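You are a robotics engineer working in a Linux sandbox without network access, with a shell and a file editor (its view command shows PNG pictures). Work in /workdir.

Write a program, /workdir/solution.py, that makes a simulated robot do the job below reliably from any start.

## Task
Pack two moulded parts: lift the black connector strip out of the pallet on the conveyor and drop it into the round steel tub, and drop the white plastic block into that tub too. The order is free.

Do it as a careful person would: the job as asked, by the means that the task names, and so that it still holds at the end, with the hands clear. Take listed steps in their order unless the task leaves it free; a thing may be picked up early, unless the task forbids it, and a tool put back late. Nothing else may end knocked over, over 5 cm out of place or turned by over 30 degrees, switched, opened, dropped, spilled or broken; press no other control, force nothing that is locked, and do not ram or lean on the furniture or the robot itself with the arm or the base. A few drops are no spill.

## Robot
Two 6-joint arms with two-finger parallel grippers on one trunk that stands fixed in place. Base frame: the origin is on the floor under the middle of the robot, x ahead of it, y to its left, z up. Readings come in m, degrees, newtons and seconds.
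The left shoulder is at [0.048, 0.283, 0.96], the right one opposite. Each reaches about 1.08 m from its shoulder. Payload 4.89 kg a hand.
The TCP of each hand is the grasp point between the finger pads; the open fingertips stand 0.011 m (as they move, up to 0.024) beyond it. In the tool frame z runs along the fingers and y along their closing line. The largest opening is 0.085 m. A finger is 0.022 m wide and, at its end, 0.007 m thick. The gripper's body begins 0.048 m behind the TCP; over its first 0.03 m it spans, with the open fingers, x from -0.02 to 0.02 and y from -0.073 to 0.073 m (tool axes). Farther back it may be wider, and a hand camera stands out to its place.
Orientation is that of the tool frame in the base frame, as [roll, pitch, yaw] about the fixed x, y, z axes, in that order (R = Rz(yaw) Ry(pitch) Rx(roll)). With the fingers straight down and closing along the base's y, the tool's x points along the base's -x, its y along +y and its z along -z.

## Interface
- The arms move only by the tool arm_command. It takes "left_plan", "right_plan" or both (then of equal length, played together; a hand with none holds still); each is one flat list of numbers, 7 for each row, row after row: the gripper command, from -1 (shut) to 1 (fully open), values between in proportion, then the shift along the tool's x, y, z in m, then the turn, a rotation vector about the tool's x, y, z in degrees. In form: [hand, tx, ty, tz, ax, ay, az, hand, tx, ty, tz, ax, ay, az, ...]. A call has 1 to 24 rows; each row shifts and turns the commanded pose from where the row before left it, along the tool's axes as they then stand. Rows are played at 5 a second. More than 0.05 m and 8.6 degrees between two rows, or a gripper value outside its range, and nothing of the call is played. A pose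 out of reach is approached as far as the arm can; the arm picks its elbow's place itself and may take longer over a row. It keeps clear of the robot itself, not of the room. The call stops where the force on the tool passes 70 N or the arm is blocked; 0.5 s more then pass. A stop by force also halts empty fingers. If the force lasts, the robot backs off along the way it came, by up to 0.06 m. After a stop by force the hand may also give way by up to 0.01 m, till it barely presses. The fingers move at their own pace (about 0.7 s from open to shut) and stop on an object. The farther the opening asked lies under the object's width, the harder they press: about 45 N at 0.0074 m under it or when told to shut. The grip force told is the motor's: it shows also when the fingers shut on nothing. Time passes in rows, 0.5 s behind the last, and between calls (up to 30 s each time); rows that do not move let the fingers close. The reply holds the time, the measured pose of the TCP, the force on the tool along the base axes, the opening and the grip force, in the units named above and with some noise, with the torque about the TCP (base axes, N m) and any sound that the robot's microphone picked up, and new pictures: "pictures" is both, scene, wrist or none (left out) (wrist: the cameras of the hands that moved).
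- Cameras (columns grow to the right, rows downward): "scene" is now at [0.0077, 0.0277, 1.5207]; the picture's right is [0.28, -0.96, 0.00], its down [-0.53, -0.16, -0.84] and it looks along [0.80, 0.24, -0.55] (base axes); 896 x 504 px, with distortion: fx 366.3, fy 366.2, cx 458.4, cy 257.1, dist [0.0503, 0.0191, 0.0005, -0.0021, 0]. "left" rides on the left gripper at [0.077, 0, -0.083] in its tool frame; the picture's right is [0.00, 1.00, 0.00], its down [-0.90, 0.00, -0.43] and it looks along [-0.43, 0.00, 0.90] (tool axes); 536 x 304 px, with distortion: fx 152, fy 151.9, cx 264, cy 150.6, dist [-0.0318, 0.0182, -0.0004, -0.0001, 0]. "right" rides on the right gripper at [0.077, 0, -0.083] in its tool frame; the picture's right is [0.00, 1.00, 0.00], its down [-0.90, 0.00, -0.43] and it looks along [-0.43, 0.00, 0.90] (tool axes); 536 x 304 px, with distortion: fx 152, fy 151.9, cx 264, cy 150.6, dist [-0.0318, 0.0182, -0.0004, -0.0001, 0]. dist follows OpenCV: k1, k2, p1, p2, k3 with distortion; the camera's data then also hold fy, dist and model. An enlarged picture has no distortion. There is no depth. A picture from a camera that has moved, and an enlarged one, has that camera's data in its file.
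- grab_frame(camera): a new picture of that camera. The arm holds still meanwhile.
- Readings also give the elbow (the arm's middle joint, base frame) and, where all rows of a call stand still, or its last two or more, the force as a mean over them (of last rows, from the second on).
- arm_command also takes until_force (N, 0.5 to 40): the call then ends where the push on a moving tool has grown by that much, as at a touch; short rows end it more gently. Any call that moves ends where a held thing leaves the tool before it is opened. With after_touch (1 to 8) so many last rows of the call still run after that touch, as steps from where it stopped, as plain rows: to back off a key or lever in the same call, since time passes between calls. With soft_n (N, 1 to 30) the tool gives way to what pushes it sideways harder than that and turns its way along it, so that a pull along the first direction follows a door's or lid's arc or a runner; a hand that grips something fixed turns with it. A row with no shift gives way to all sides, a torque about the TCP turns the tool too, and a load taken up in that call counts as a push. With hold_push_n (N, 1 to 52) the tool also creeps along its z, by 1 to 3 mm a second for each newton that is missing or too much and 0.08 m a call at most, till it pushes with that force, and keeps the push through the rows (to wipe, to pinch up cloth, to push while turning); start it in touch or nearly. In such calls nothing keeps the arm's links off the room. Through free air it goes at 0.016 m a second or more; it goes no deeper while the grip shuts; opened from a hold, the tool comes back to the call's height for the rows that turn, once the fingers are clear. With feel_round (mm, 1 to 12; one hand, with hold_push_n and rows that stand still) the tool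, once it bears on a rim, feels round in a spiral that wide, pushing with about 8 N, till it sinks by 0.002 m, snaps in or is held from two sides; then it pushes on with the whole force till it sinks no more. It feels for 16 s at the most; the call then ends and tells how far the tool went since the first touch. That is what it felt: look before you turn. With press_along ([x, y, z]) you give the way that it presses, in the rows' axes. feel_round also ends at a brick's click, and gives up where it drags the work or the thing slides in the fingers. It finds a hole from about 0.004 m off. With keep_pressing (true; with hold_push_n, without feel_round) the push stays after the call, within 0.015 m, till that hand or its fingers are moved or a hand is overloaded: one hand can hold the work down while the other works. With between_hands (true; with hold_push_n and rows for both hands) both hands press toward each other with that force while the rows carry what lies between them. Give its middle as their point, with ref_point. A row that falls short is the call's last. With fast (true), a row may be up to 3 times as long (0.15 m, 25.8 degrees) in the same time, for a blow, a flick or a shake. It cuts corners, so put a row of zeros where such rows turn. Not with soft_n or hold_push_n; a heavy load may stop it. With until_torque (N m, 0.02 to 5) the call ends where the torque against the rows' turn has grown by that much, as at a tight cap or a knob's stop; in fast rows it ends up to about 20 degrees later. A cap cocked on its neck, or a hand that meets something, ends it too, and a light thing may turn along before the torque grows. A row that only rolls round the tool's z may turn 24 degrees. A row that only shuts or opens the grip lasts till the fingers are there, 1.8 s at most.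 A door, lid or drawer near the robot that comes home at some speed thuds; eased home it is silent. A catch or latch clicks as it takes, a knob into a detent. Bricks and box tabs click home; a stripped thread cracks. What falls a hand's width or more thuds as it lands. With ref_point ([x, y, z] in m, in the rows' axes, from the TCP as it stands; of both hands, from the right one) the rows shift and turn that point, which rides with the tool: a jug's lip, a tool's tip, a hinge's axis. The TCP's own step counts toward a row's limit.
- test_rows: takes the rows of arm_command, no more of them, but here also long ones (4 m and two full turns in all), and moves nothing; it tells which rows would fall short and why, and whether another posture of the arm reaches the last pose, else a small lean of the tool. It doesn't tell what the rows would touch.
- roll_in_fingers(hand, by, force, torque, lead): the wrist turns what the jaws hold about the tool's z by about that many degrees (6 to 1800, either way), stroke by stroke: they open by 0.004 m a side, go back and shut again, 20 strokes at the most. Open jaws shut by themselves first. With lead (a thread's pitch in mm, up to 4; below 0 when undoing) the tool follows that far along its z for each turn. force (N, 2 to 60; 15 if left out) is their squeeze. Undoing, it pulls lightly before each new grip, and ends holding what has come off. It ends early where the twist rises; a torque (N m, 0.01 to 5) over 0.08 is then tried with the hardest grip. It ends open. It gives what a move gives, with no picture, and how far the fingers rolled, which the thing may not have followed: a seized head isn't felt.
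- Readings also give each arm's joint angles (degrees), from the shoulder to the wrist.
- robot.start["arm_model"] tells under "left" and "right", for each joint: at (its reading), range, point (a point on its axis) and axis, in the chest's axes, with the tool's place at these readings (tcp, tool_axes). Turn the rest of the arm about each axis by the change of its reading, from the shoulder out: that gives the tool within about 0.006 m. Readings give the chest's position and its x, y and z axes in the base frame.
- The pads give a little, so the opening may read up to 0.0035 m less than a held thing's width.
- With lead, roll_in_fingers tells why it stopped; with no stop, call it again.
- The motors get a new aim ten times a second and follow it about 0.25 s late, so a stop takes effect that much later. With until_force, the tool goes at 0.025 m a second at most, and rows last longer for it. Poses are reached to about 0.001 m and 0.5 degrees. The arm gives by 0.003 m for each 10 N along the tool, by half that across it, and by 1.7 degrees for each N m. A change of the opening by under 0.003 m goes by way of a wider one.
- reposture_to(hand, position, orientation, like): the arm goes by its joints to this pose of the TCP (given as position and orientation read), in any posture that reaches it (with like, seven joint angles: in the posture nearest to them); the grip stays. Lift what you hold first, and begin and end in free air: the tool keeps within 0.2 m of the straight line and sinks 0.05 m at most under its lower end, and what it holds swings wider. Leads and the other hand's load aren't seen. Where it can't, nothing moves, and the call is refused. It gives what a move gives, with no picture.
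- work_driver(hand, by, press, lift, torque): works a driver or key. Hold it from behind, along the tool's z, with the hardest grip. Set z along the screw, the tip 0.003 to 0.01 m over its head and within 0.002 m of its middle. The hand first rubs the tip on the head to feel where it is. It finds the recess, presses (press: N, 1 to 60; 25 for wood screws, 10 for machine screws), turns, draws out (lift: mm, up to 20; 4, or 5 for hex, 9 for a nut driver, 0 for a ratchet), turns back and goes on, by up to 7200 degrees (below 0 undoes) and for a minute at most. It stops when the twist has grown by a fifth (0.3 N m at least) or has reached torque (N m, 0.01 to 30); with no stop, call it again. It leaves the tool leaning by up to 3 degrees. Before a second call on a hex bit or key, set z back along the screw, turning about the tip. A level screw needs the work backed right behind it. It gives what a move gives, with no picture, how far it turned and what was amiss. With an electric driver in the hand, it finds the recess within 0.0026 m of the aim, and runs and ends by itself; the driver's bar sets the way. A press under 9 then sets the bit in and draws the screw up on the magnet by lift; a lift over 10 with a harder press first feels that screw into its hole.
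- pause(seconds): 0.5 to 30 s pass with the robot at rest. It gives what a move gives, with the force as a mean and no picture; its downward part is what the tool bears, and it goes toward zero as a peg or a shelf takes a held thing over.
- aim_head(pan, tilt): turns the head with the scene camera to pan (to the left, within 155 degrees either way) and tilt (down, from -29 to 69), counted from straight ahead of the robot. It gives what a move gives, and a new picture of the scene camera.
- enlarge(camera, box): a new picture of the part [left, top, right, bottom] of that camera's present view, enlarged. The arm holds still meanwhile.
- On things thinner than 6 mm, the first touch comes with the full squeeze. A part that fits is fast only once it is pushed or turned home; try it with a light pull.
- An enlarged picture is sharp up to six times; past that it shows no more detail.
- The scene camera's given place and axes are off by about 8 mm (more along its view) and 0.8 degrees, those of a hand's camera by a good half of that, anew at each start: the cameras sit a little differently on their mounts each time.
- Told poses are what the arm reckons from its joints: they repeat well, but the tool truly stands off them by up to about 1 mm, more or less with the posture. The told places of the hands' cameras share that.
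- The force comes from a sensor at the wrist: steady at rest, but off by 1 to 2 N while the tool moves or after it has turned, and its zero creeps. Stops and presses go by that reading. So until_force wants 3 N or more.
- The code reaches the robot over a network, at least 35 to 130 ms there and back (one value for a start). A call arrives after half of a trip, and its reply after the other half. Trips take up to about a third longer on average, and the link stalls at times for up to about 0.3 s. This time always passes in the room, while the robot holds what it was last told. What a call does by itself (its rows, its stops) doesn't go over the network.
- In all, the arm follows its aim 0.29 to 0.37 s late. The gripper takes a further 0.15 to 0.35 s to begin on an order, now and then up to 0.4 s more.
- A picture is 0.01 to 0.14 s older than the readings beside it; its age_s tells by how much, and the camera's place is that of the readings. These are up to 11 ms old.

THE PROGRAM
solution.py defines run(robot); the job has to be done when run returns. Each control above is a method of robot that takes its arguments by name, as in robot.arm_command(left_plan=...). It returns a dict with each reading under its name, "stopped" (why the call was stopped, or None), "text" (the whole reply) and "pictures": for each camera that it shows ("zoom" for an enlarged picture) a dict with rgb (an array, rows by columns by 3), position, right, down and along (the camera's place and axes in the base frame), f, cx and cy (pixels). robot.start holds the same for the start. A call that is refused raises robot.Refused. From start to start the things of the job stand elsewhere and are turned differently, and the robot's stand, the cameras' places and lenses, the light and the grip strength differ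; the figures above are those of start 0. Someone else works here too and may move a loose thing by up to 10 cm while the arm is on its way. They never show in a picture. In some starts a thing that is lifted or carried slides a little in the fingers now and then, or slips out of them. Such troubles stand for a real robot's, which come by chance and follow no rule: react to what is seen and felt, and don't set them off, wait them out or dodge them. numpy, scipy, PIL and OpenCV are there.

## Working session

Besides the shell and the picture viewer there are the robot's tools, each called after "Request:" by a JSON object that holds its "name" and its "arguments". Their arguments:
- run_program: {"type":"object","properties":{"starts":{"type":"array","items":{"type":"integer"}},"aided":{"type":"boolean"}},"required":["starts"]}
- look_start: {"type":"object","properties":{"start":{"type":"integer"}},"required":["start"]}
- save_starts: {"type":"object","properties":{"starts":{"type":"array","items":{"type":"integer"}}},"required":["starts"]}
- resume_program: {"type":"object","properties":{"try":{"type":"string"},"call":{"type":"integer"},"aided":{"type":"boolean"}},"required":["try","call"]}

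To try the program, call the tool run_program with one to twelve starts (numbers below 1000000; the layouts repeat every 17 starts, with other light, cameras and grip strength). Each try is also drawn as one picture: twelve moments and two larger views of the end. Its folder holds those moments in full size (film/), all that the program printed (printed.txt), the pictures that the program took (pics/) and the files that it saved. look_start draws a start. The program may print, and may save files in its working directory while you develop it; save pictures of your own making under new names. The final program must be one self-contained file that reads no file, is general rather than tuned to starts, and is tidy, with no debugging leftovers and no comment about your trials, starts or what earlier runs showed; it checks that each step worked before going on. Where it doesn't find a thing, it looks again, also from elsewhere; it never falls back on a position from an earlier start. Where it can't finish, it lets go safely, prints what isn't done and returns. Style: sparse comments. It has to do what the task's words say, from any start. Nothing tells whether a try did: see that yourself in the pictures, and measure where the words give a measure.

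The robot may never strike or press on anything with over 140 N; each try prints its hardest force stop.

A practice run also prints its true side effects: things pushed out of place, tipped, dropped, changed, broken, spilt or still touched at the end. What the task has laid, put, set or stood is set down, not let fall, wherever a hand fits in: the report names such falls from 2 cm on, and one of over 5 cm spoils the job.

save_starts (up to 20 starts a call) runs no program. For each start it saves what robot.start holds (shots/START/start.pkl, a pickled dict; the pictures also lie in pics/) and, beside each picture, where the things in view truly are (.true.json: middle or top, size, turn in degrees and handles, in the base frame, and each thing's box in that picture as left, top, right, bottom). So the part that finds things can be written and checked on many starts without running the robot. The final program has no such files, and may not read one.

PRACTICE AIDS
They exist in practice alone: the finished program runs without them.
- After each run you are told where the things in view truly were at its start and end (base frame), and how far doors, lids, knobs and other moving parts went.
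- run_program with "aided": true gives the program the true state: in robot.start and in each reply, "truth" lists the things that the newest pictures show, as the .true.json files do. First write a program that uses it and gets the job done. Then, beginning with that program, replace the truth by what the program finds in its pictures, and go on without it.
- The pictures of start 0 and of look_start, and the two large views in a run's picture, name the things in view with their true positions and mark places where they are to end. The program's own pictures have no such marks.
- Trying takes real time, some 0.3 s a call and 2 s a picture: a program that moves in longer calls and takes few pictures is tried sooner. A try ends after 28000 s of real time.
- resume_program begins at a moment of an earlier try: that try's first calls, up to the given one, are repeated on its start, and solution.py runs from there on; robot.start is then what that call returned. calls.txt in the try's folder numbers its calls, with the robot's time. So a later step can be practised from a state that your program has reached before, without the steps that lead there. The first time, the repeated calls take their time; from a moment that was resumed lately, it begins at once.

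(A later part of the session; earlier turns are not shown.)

View /workdir/pics/m0.png

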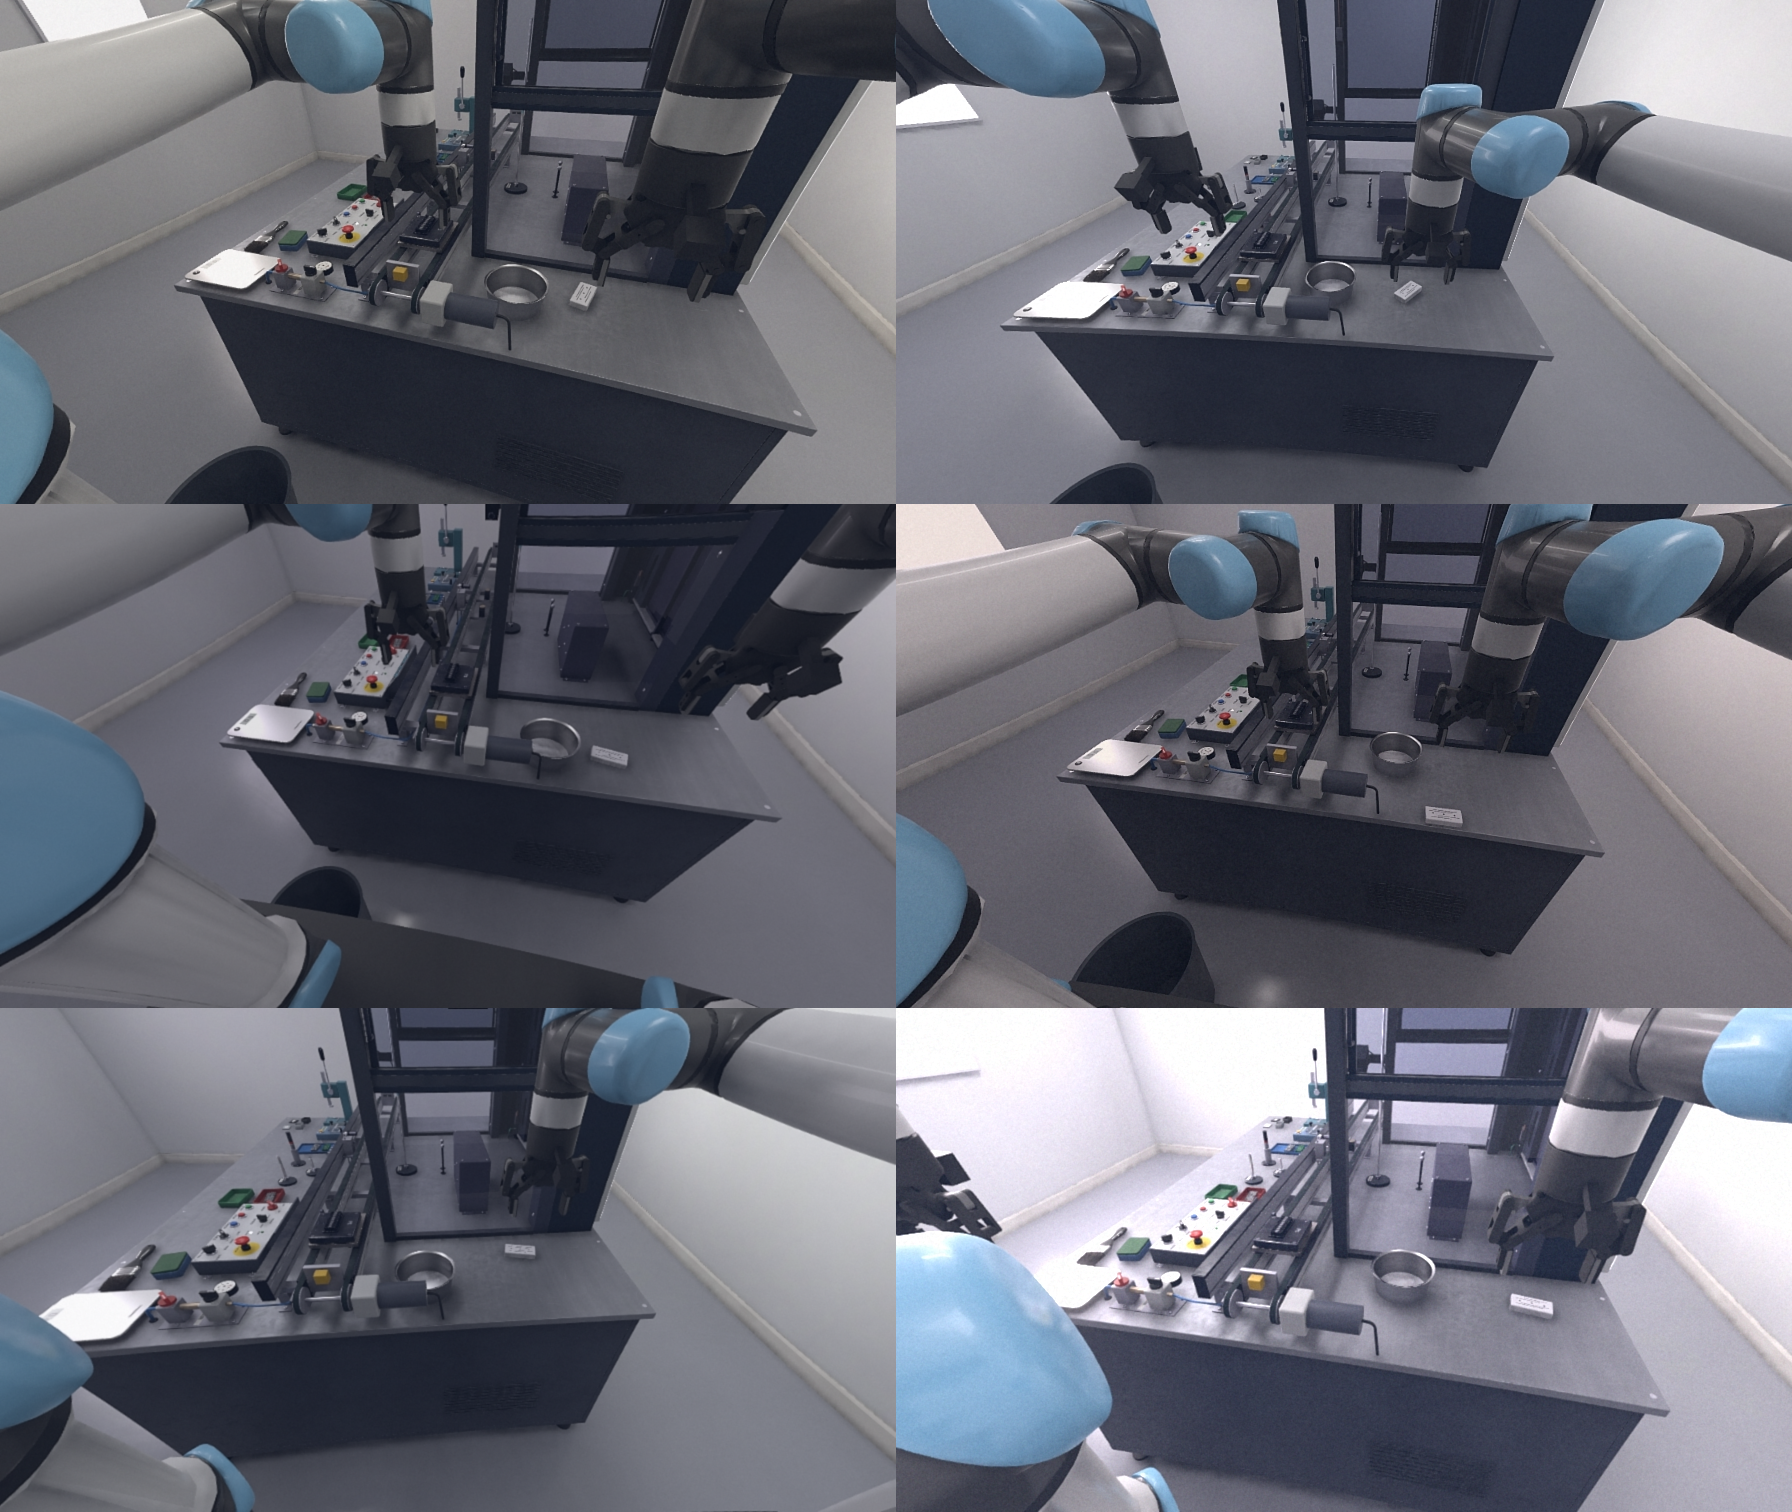

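View /workdir/pics/m1.png

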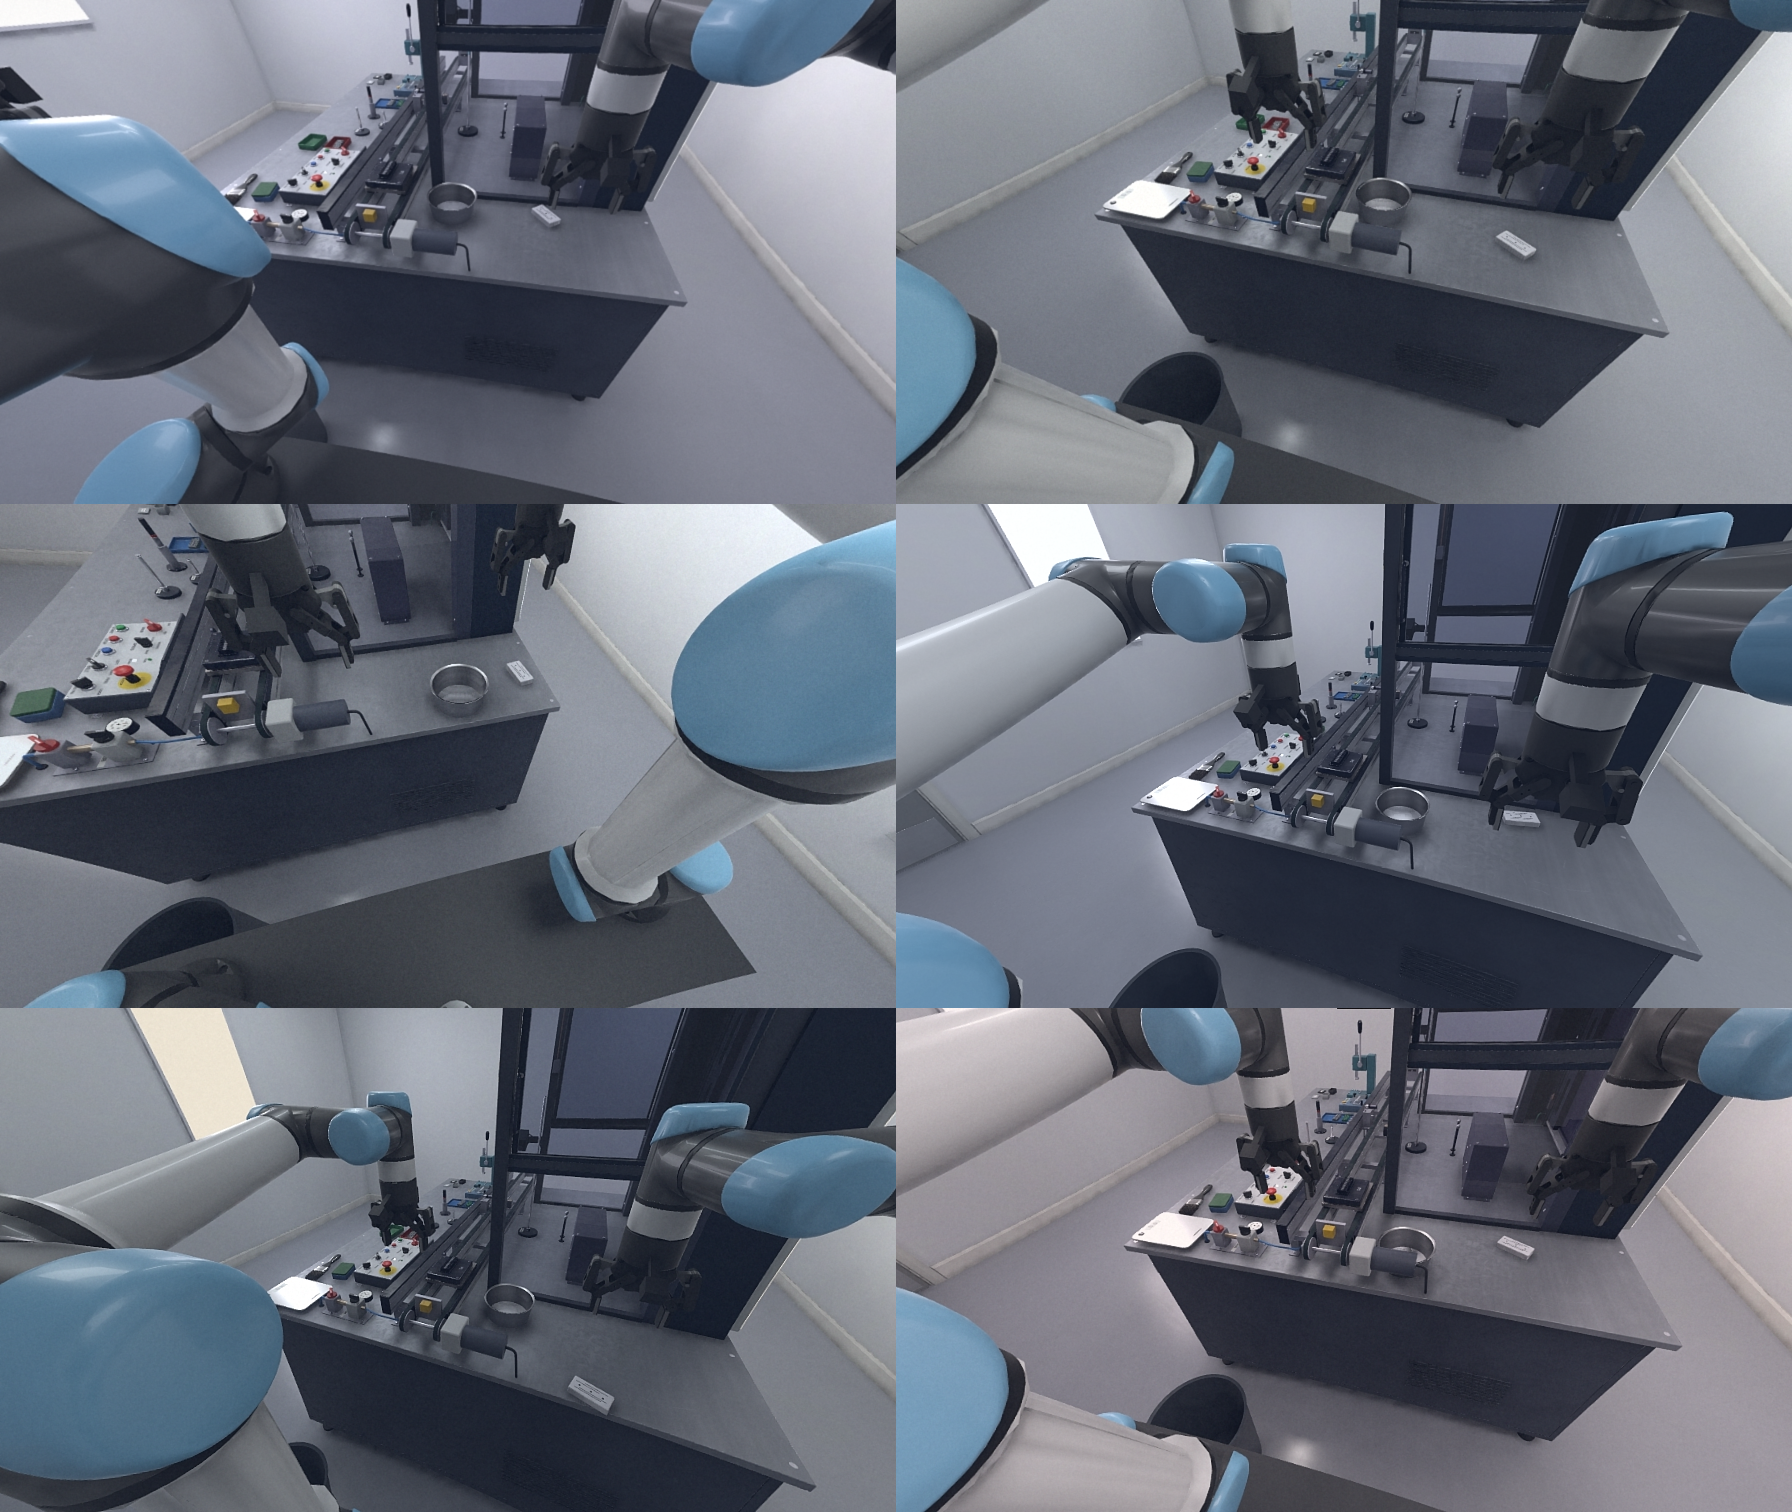

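View /workdir/pics/m2.png

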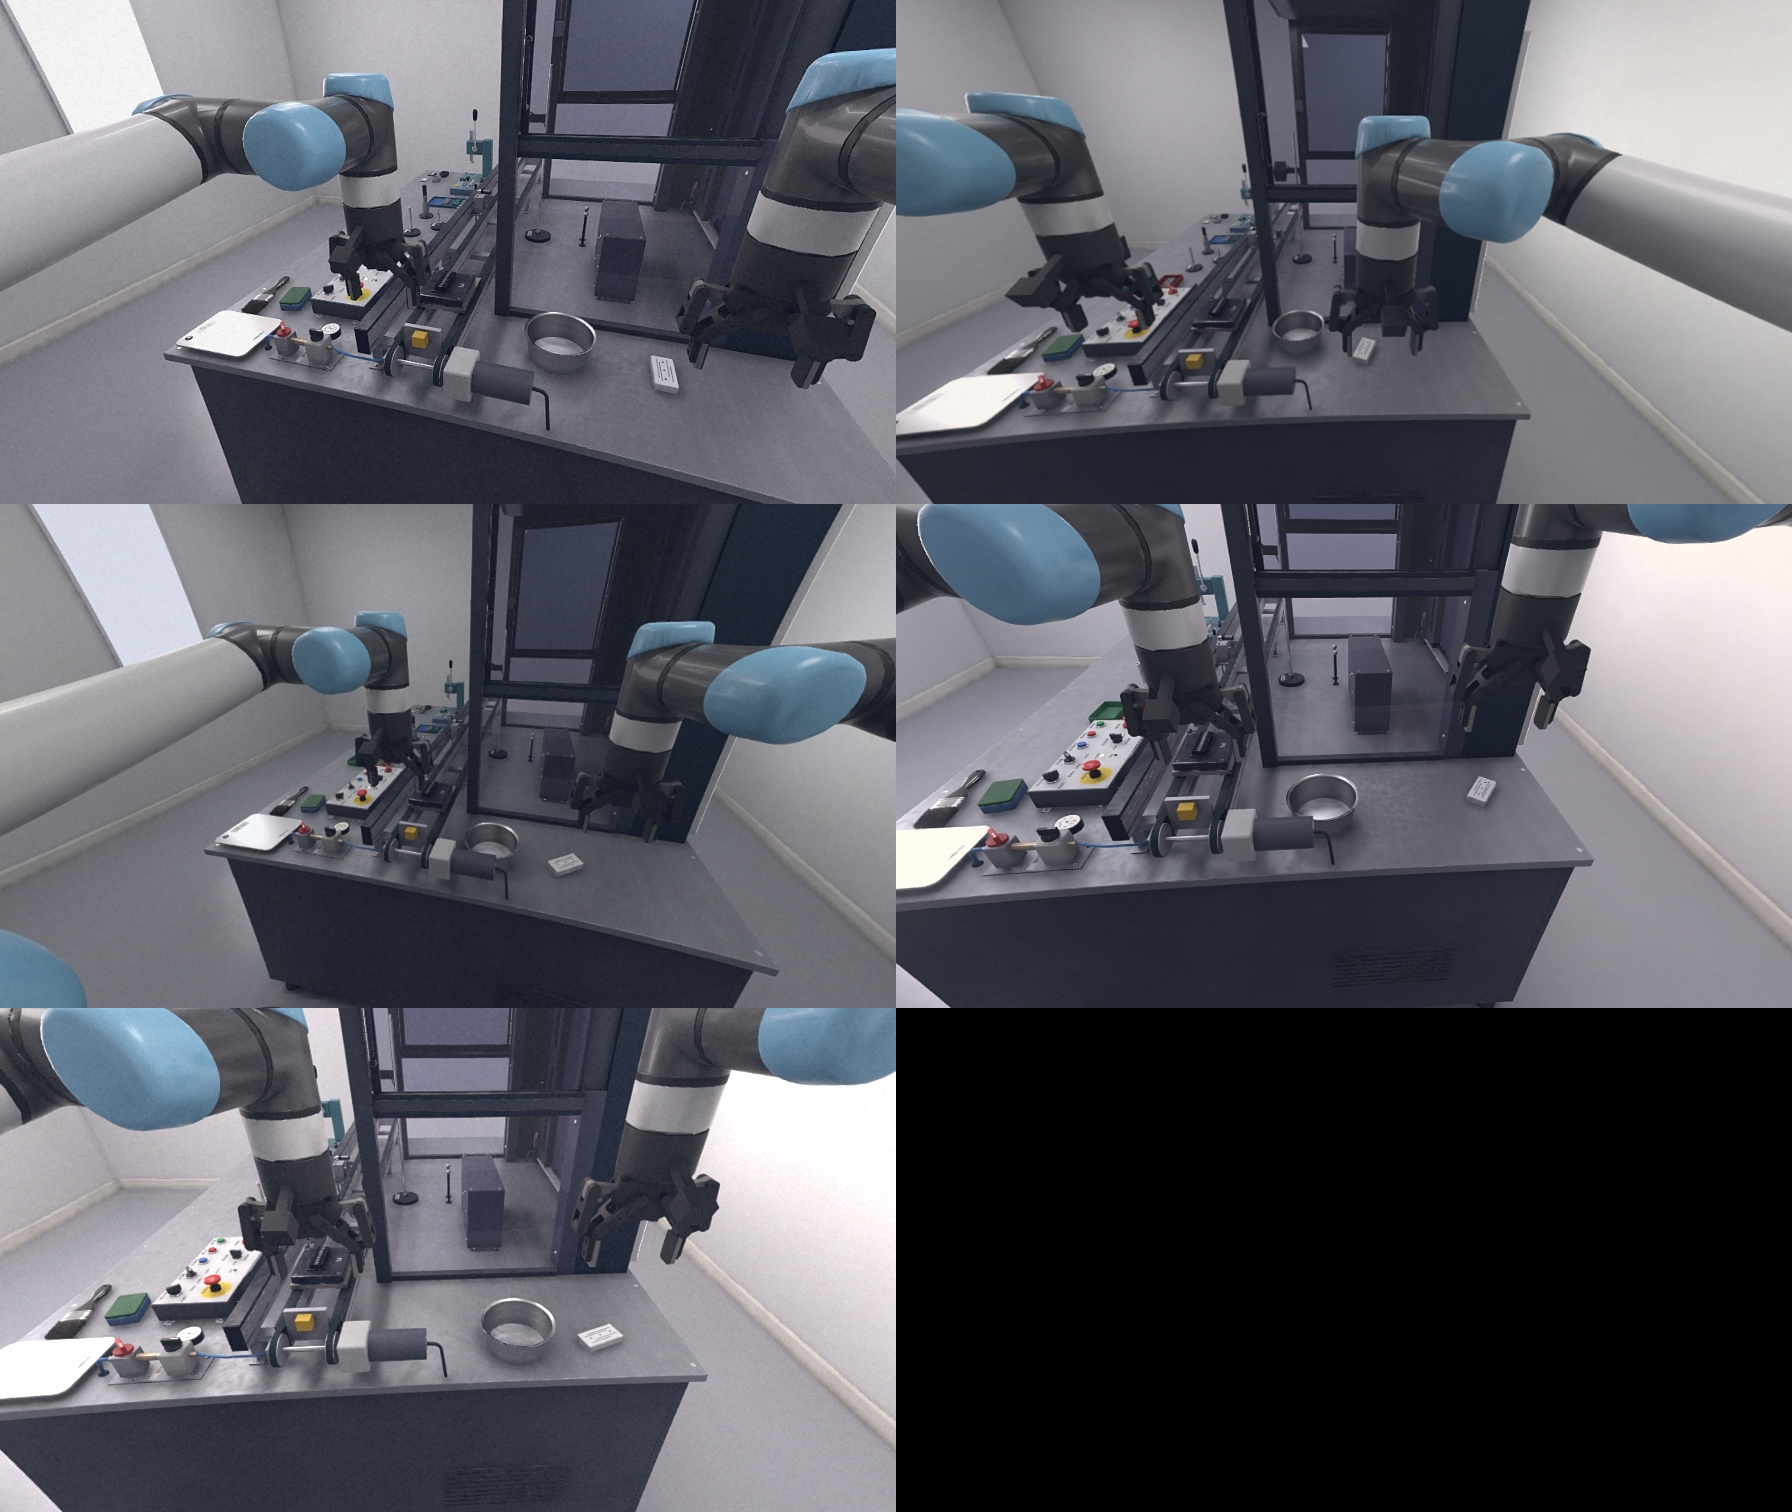

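```bash
mkdir -p /workdir/dev && cd /workdir && cat > dev/base.py <<'EOF'
import numpy as np, cv2, pickle
from scipy.spatial.transform import Rotation as Rot

def rpy(o): return Rot.from_euler('xyz', o, degrees=True).as_matrix()
DOWN = np.diag([-1.0, 1.0, -1.0])
def rz(d): return Rot.from_euler('z', d, degrees=True).as_matrix()
def ry(d): return Rot.from_euler('y', d, degrees=True).as_matrix()

class H:
    def __init__(s, robot):
        s.r = robot; s.st = robot.start; s.grip = {'left': 1, 'right': 1}; s.n = 0
    def pose(s, h): return np.array(s.st[h + '_position']), rpy(s.st[h + '_orientation'])
    def move(s, h, p, R, grip=None, step=0.04, **kw):
        if grip is not None: s.grip[h] = grip
        p0, R0 = s.pose(h); p = np.array(p, float)
        w = Rot.from_matrix(R0.T @ R).as_rotvec()
        n = int(max(1, np.ceil(np.linalg.norm(p - p0) / step), np.ceil(np.degrees(np.linalg.norm(w)) / 8)))
        rows = []
        for i in range(n):
            Ri = R0 @ Rot.from_rotvec(w * i / n).as_matrix()
            rows.append([s.grip[h], *(Ri.T @ (p - p0) / n), *np.degrees(w / n)])
        for i in range(0, n, 24):
            s.st = s.r.arm_command(**{h + '_plan': [float(v) for r in rows[i:i + 24] for v in r]}, **kw)
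        print(h, 'want', p.round(4), 'got', s.st[h + '_position'], s.st[h + '_orientation'], s.st['stopped'], s.st[h + '_joint angles'])
        return s.st
    def save(s, name, rep):
        pickle.dump(dict(rep), open(name + '.pkl', 'wb'))
    def truth(s, name):
        return [t for t in s.r.start['truth'] if name in t['name']][0]
EOF
cat dev/base.py > solution.py; cat >> solution.py <<'EOF'

def project(c, P):
    d = np.array(P) - c['position']
    x, y, z = d @ c['right'], d @ c['down'], d @ c['along']
    return c['cx'] + c['f'] * x / z, c['cy'] + c['f'] * y / z

def run(robot):
    h = H(robot)
    print(robot.start['truth'])
    S = np.array(h.truth('strip')['centre']); T = np.array(h.truth('tub')['centre']); B = np.array(h.truth('block')['centre'])
    h.move('left', [0.45, 0.62, 1.2], DOWN)
    h.move('right', [0.45, -0.55, 1.2], DOWN)
    r = robot.aim_head(pan=5, tilt=35); h.save('head', r); print(r['text'])
    c = r['pictures']['scene']
    for n, P in (('S', S), ('T', T), ('B', B)):
        u, v = project(c, P)
        r = robot.enlarge(camera='scene', box=[int(u - 75), int(v - 42), int(u + 75), int(v + 42)]); h.save('z' + n, r)
        print({k: (v if k != 'rgb' else v.shape) for k, v in r['pictures']['zoom'].items()})
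    r = h.move('left', S + [-0.1, 0, 0.13], ry(-10) @ DOWN, pictures='wrist'); h.save('l1', r); print(r['text'])
    r = h.move('left', S + [0.0, 0, 0.07], DOWN, pictures='both'); h.save('l2', r)
    u, v = project(r['pictures']['left'], S)
    r = robot.enlarge(camera='left', box=[int(u - 90), int(v - 51), int(u + 90), int(v + 51)]); h.save('l2z', r)
    print({k: (v if k != 'rgb' else v.shape) for k, v in r['pictures']['zoom'].items()})
    r = h.move('left', S + [-0.15, 0, 0.15], DOWN)
    r = h.move('left', T + [-0.03, 0, 0.2], ry(-10) @ DOWN, pictures='both'); h.save('l3', r)
    r = h.move('right', B + [-0.05, 0, 0.15], ry(-15) @ DOWN, pictures='both'); h.save('r1', r)
    r = robot.test_rows(right_plan=[1, -0.3, 0, 0, 0, 0, 0]); print(r)
EOF
```

```text
(no output)
```

Request:
{"name": "run_program", "arguments": {"starts": [0], "aided": true}}

```text
start 0: the program ran to its end; ended at 22 s after 13 calls; force stops 0; side effects: none; picture: runs/002_start0/film.png
truly, at the start (base frame, m): connector strip middle [0.893, 0.391, 0.987], turned -180.0 degrees; steel rinse tub middle [0.84, 0.108, 0.838], turned 173.0 degrees; white nylon block middle [0.914, -0.08, 0.811], turned 164.0 degrees
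truly, at the end (base frame, m): connector strip middle [0.893, 0.391, 0.987], turned -180.0 degrees; steel rinse tub middle [0.84, 0.108, 0.838], turned 173.0 degrees; white nylon block middle [0.914, -0.08, 0.811], turned 164.0 degrees; workpiece pallet middle [0.9, 0.384, 0.959], turned 180.0 degrees
truly, parts that move: pressure knob turns from 0 (shut) to 240 (open) degrees: 120 at the start, 120 to 120 on the way, 120 at the end; emergency stop slides from 0 (shut) to 8 (open) mm: 0 at the start, 0 to 0 on the way, 0 at the end; speed dial turns from 0 (shut) to 180 (open) degrees: 90 at the start, 90 to 90 on the way, 90 at the end
 1.1171]
left_orientation: [-179.9, 9.9, -179.7]
left_ft_force: [-0.4, -0.2, -0.3]
left_moment: [0.02, -0.05, 0.02]
left_opening: 0.0853
left_grasp_force: 0.1
left_joint angles: [-8.8, 26.3, 0.0, 64.1, 100.2, 88.5, -8.5]
left_elbow: [0.247, 0.4418, 1.3409]
right_position: [0.4494, -0.5501, 1.1998]
right_orientation: [180.0, -0.1, 180.0]
right_ft_force: [0.6, 0.6, -0.1]
right_moment: [-0.09, 0.08, 0.01]
right_opening: 0.0853
right_grasp_force: 0.1
right_joint angles: [-37.5, -13.3, 0.0, 93.2, 79.9, 90.0, -37.5]
right_elbow: [-0.0131, -0.355, 1.374]
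left joints allow a turn about the tool's z of: [160.0, -180.0]
chest position: [0.0, 0.0001, 0.9601]
chest axes: [[1.0, 0.0, 0.0], [0.0, 1.0, 0.0], [0.0, 0.0, 1.0]]
head pan, tilt: [5.0, 35.0]
left want [0.893 0.391 1.057] got [0.8933, 0.3906, 1.0572] [179.8, 0.0, 179.8] None [-7.2, 53.1, 0.0, 24.5, 77.7, 90.2, -7.4]
{'position': array([0.8153, 0.3912, 1.142 ]), 'right': array([0.0053, 1.    , 0.0042]), 'down': array([ 0.9022, -0.0067,  0.4312]), 'along': array([ 0.4313,  0.0016, -0.9023]), 'f': 447.5, 'cx': 270.9, 'cy': 145.8, 'age_s': 0.024, 'rgb': (306, 536, 3)}
left want [0.743 0.391 1.137] got [0.7428, 0.3903, 1.137] [-179.7, 0.2, 179.8] None [-8.9, 24.9, 0.0, 60.2, 85.2, 89.7, -9.1]
left want [0.81  0.108 1.038] got [0.8112, 0.1081, 1.0365] [179.8, 10.0, -179.9] None [13.8, 40.0, 0.0, 53.9, 103.6, 92.6, 13.7]
right want [ 0.864 -0.08   0.961] got [0.863, -0.0782, 0.962] [-179.8, 14.8, 180.0] None [15.3, 49.3, 0.0, 50.4, 114.0, 94.0, 14.8]
{'stopped': None, 'text': 'right hand would fall short: row 1 (row 1: joint 3 at its end (1 is at the shoulder); short by 0.215 m and 0.0 degrees; no clear posture reaches the last pose from here)', 'right hand would fall short': 'row 1 (row 1: joint 3 at its end (1 is at the shoulder); short by 0.215 m and 0.0 degrees; no clear posture reaches the last pose from here)', 'truth': [{'name': 'connector strip', 'centre': [0.893, 0.391, 0.987], 'size': [0.088, 0.03, 0.015], 'yaw': -180.0, 'tilt': 0, 'foot_top_z': [0.98, 0.995]}, {'name': 'steel rinse tub', 'centre': [0.84, 0.108, 0.838], 'size': [0.18, 0.175, 0.076], 'yaw': 173.0, 'tilt': 0, 'foot_top_z': [0.8, 0.876]}, {'name': 'white nylon block', 'centre': [0.914, -0.08, 0.811], 'size': [0.103, 0.05, 0.022], 'yaw': 164.0, 'tilt': 0, 'foot_top_z': [0.8, 0.822]}, {'name': 'workpiece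 pallet', 'centre': [0.9, 0.384, 0.959], 'size': [0.162, 0.132, 0.051], 'yaw': 180.0, 'tilt': 0, 'foot_top_z': [0.933, 0.984]}], 'pictures': {}}
```

```bash
cd /workdir; ls runs/002_start0 runs/002_start0/pics runs/002_start0/film; cat runs/002_start0/calls.txt | cut -c1-200; grep -n "'f'" runs/002_start0/printed.txt | cut -c1-300
```

```text
runs/002_start0:
calls.txt
film
film.png
head.pkl
l1.pkl
l2.pkl
l2z.pkl
l3.pkl
pics
printed.txt
r1.pkl
solution.py
zB.pkl
zS.pkl
zT.pkl

runs/002_start0/film:
00_0s.png
01_6s.png
02_6s.png
03_7s.png
04_7s.png
05_13s.png
06_13s.png
07_18s.png
08_18s.png
09_22s.png
10_22s.png
11_22s.png

runs/002_start0/pics:
000_left.json
000_left.png
000_right.json
000_right.png
000_scene.json
000_scene.png
004_scene.json
004_scene.png
005_zoom.json
005_zoom.png
006_zoom.json
006_zoom.png
007_zoom.json
007_zoom.png
008_left.json
008_left.png
009_left.json
009_left.png
009_scene.json
009_scene.png
010_zoom.json
010_zoom.png
012_left.json
012_left.png
012_scene.json
012_scene.png
013_right.json
013_right.png
013_scene.json
013_scene.png
1 2.7 s arm_command
2 6.0 s arm_command
3 7.2 s aim_head
4 7.3 s enlarge
5 7.4 s enlarge
6 7.4 s enlarge
7 11.3 s arm_command
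8 12.7 s arm_command
9 12.8 s enlarge
10 15.4 s arm_command
11 17.8 s arm_command
12 22.0 s arm_command
13 22.1 s test_rows
24:{'position': array([0.0103, 0.0085, 1.5178]), 'right': array([ 0.0874, -0.9962,  0.    ]), 'down': array([-0.5714, -0.0501, -0.8192]), 'along': array([ 0.816 ,  0.0716, -0.5736]), 'f': 2210.8, 'cx': 1080.9, 'cy': 439.9, 'age_s': 0.034, 'rgb': (506, 896, 3)}
25:{'position': array([0.0103, 0.0084, 1.5178]), 'right': array([ 0.0874, -0.9962,  0.    ]), 'down': array([-0.5714, -0.0501, -0.8192]), 'along': array([ 0.816 ,  0.0716, -0.5736]), 'f': 2194.8, 'cx': 503.3, 'cy': 98.0, 'age_s': 0.038, 'rgb': (506, 896, 3)}
26:{'position': array([0.0103, 0.0084, 1.5178]), 'right': array([ 0.0874, -0.9962,  0.    ]), 'down': array([-0.5714, -0.0501, -0.8192]), 'along': array([ 0.816 ,  0.0716, -0.5736]), 'f': 2196.0, 'cx': 128.3, 'cy': 127.8, 'age_s': 0.041, 'rgb': (506, 896, 3)}
50:{'position': array([0.8153, 0.3912, 1.142 ]), 'right': array([0.0053, 1.    , 0.0042]), 'down': array([ 0.9022, -0.0067,  0.4312]), 'along': array([ 0.4313,  0.0016, -0.9023]), 'f': 447.5, 'cx': 270.9, 'cy': 145.8, 'age_s': 0.024, 'rgb': (306, 536, 3)}
```

View /workdir/runs/002_start0/film.png

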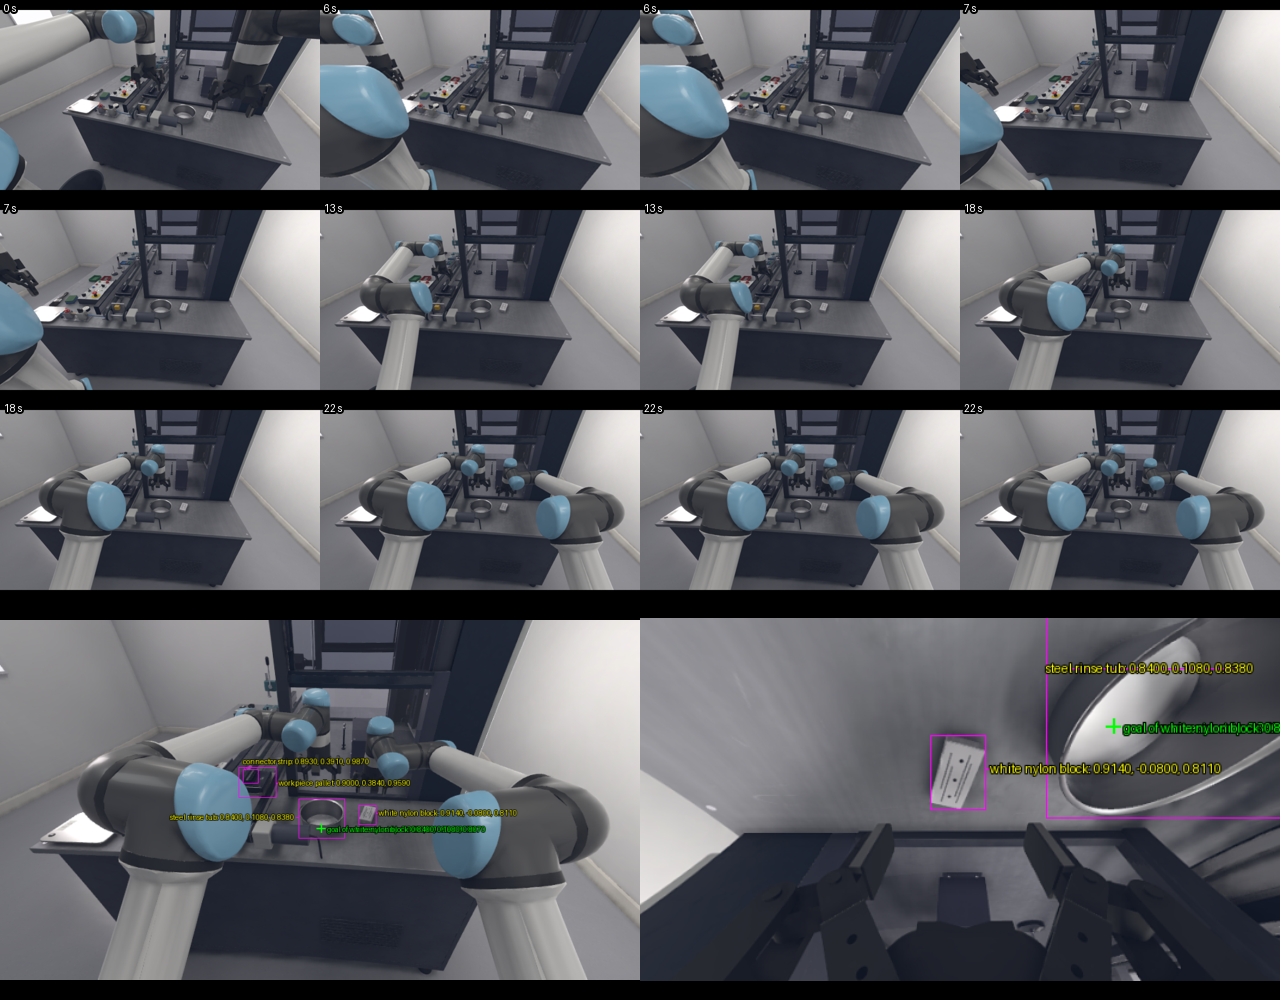

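```bash
cd /workdir/runs/002_start0/pics; python3 -c "
import cv2,numpy as np
r=lambda n:cv2.resize(cv2.imread(n+'.png'),(896,506),interpolation=cv2.INTER_CUBIC)
cv2.imwrite('/workdir/pics/a.png',np.vstack([np.hstack([r('005_zoom'),r('006_zoom')]),np.hstack([r('008_left'),r('009_left')]),np.hstack([r('010_zoom'),r('012_left')])]))
"
```

```text
(no output)
```

View /workdir/pics/a.png

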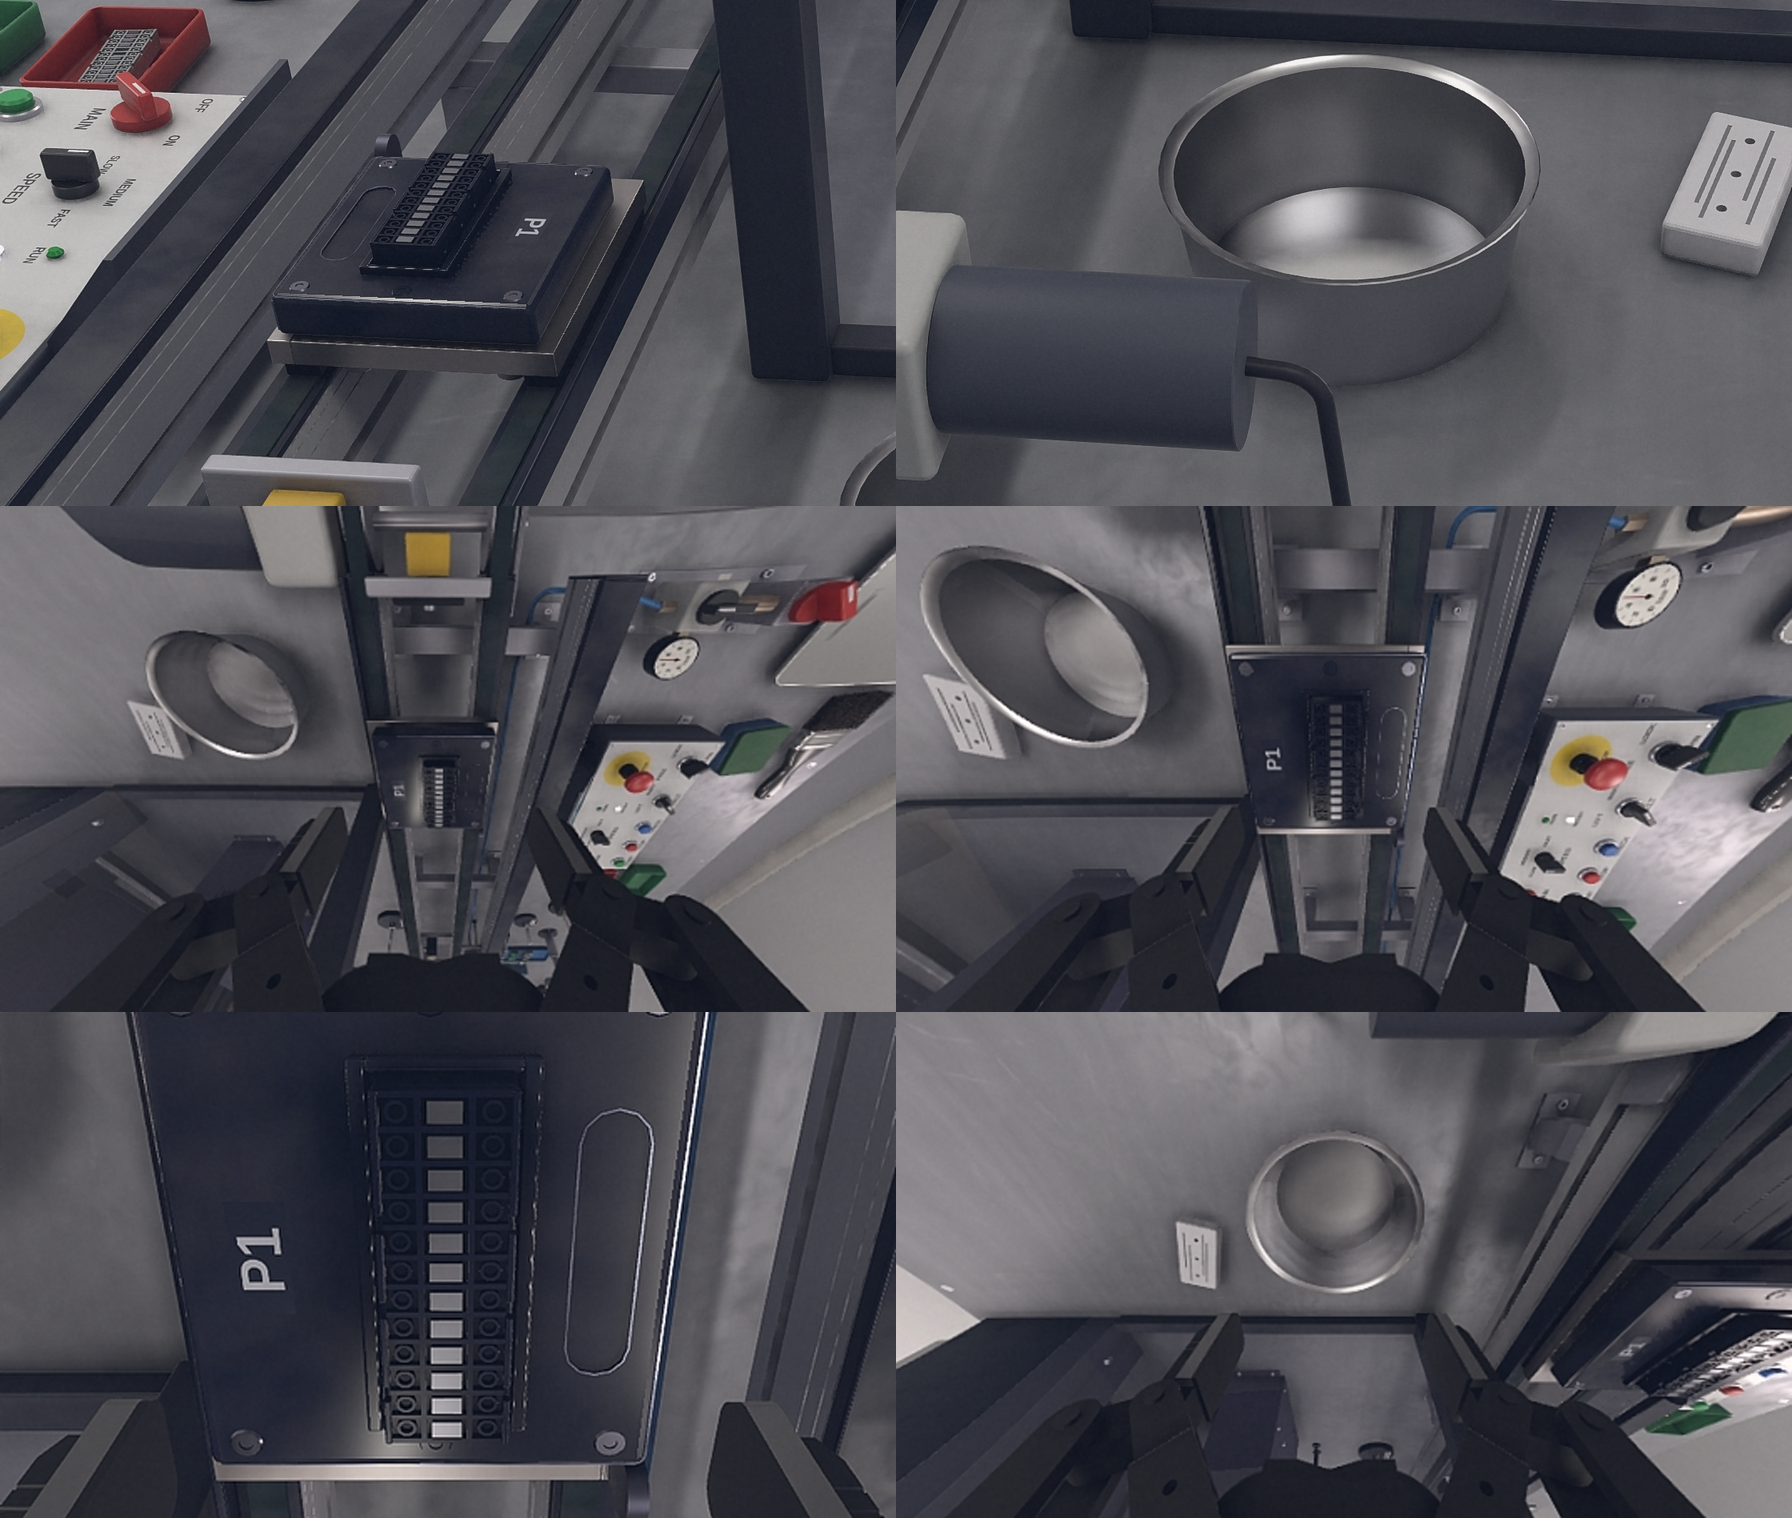

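```bash
cd /workdir; cat > dev/vis.py <<'EOF'
import numpy as np, cv2, pickle
def project(c, P):
    d = np.asarray(P, float) - c['position']
    z = d @ c['along']; x = d @ c['right'] / z; y = d @ c['down'] / z
    if 'dist' in c:
        k1, k2, p1, p2, k3 = c['dist']; r = x*x + y*y; g = 1 + r*(k1 + r*(k2 + r*k3))
        x, y = x*g + 2*p1*x*y + p2*(r + 2*x*x), y*g + p1*(r + 2*y*y) + 2*p2*x*y
    return np.stack([c['cx'] + c['f']*x, c['cy'] + c.get('fy', c['f'])*y], -1)
def ortho(c, z, x0, x1, y0, y1, res, grid=0):
    xs = np.arange(x1, x0, -res); ys = np.arange(y1, y0, -res)
    X, Y = np.meshgrid(xs, ys, indexing='ij')
    uv = project(c, np.stack([X, Y, np.full_like(X, z)], -1)).astype(np.float32)
    im = cv2.remap(np.ascontiguousarray(c['rgb'][..., ::-1]), uv[..., 0], uv[..., 1], cv2.INTER_CUBIC)
    if grid:
        for x in np.arange(np.ceil(x0/grid)*grid, x1, grid):
            r = int(round((x1-x)/res)); im[r:r+1, ::4] = (0, 255, 255); cv2.putText(im, '%.2f' % x, (0, r-2), 0, .4, (0, 255, 0))
        for y in np.arange(np.ceil(y0/grid)*grid, y1, grid):
            q = int(round((y1-y)/res)); im[::4, q:q+1] = (0, 255, 255); cv2.putText(im, '%.2f' % y, (q+2, 12), 0, .4, (0, 255, 0))
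    return im
def load(p): return pickle.load(open(p, 'rb'))
EOF
cd dev; python3 -c "
from vis import *
d='../runs/002_start0/'
a=ortho(load(d+'l3.pkl')['pictures']['left'],0.8,0.55,1.2,-0.3,0.4,0.001,0.1)
b=ortho(load(d+'l3.pkl')['pictures']['left'],0.876,0.55,1.2,-0.3,0.4,0.001,0.1)
c=ortho(load(d+'head.pkl')['pictures']['scene'],0.8,0.5,1.2,-0.65,0.75,0.001,0.1)
cv2.imwrite('../pics/a.png',np.vstack([np.hstack([a,b])[:,:1400],c[:,:1400]]))
"
```

```text
(no output)
```

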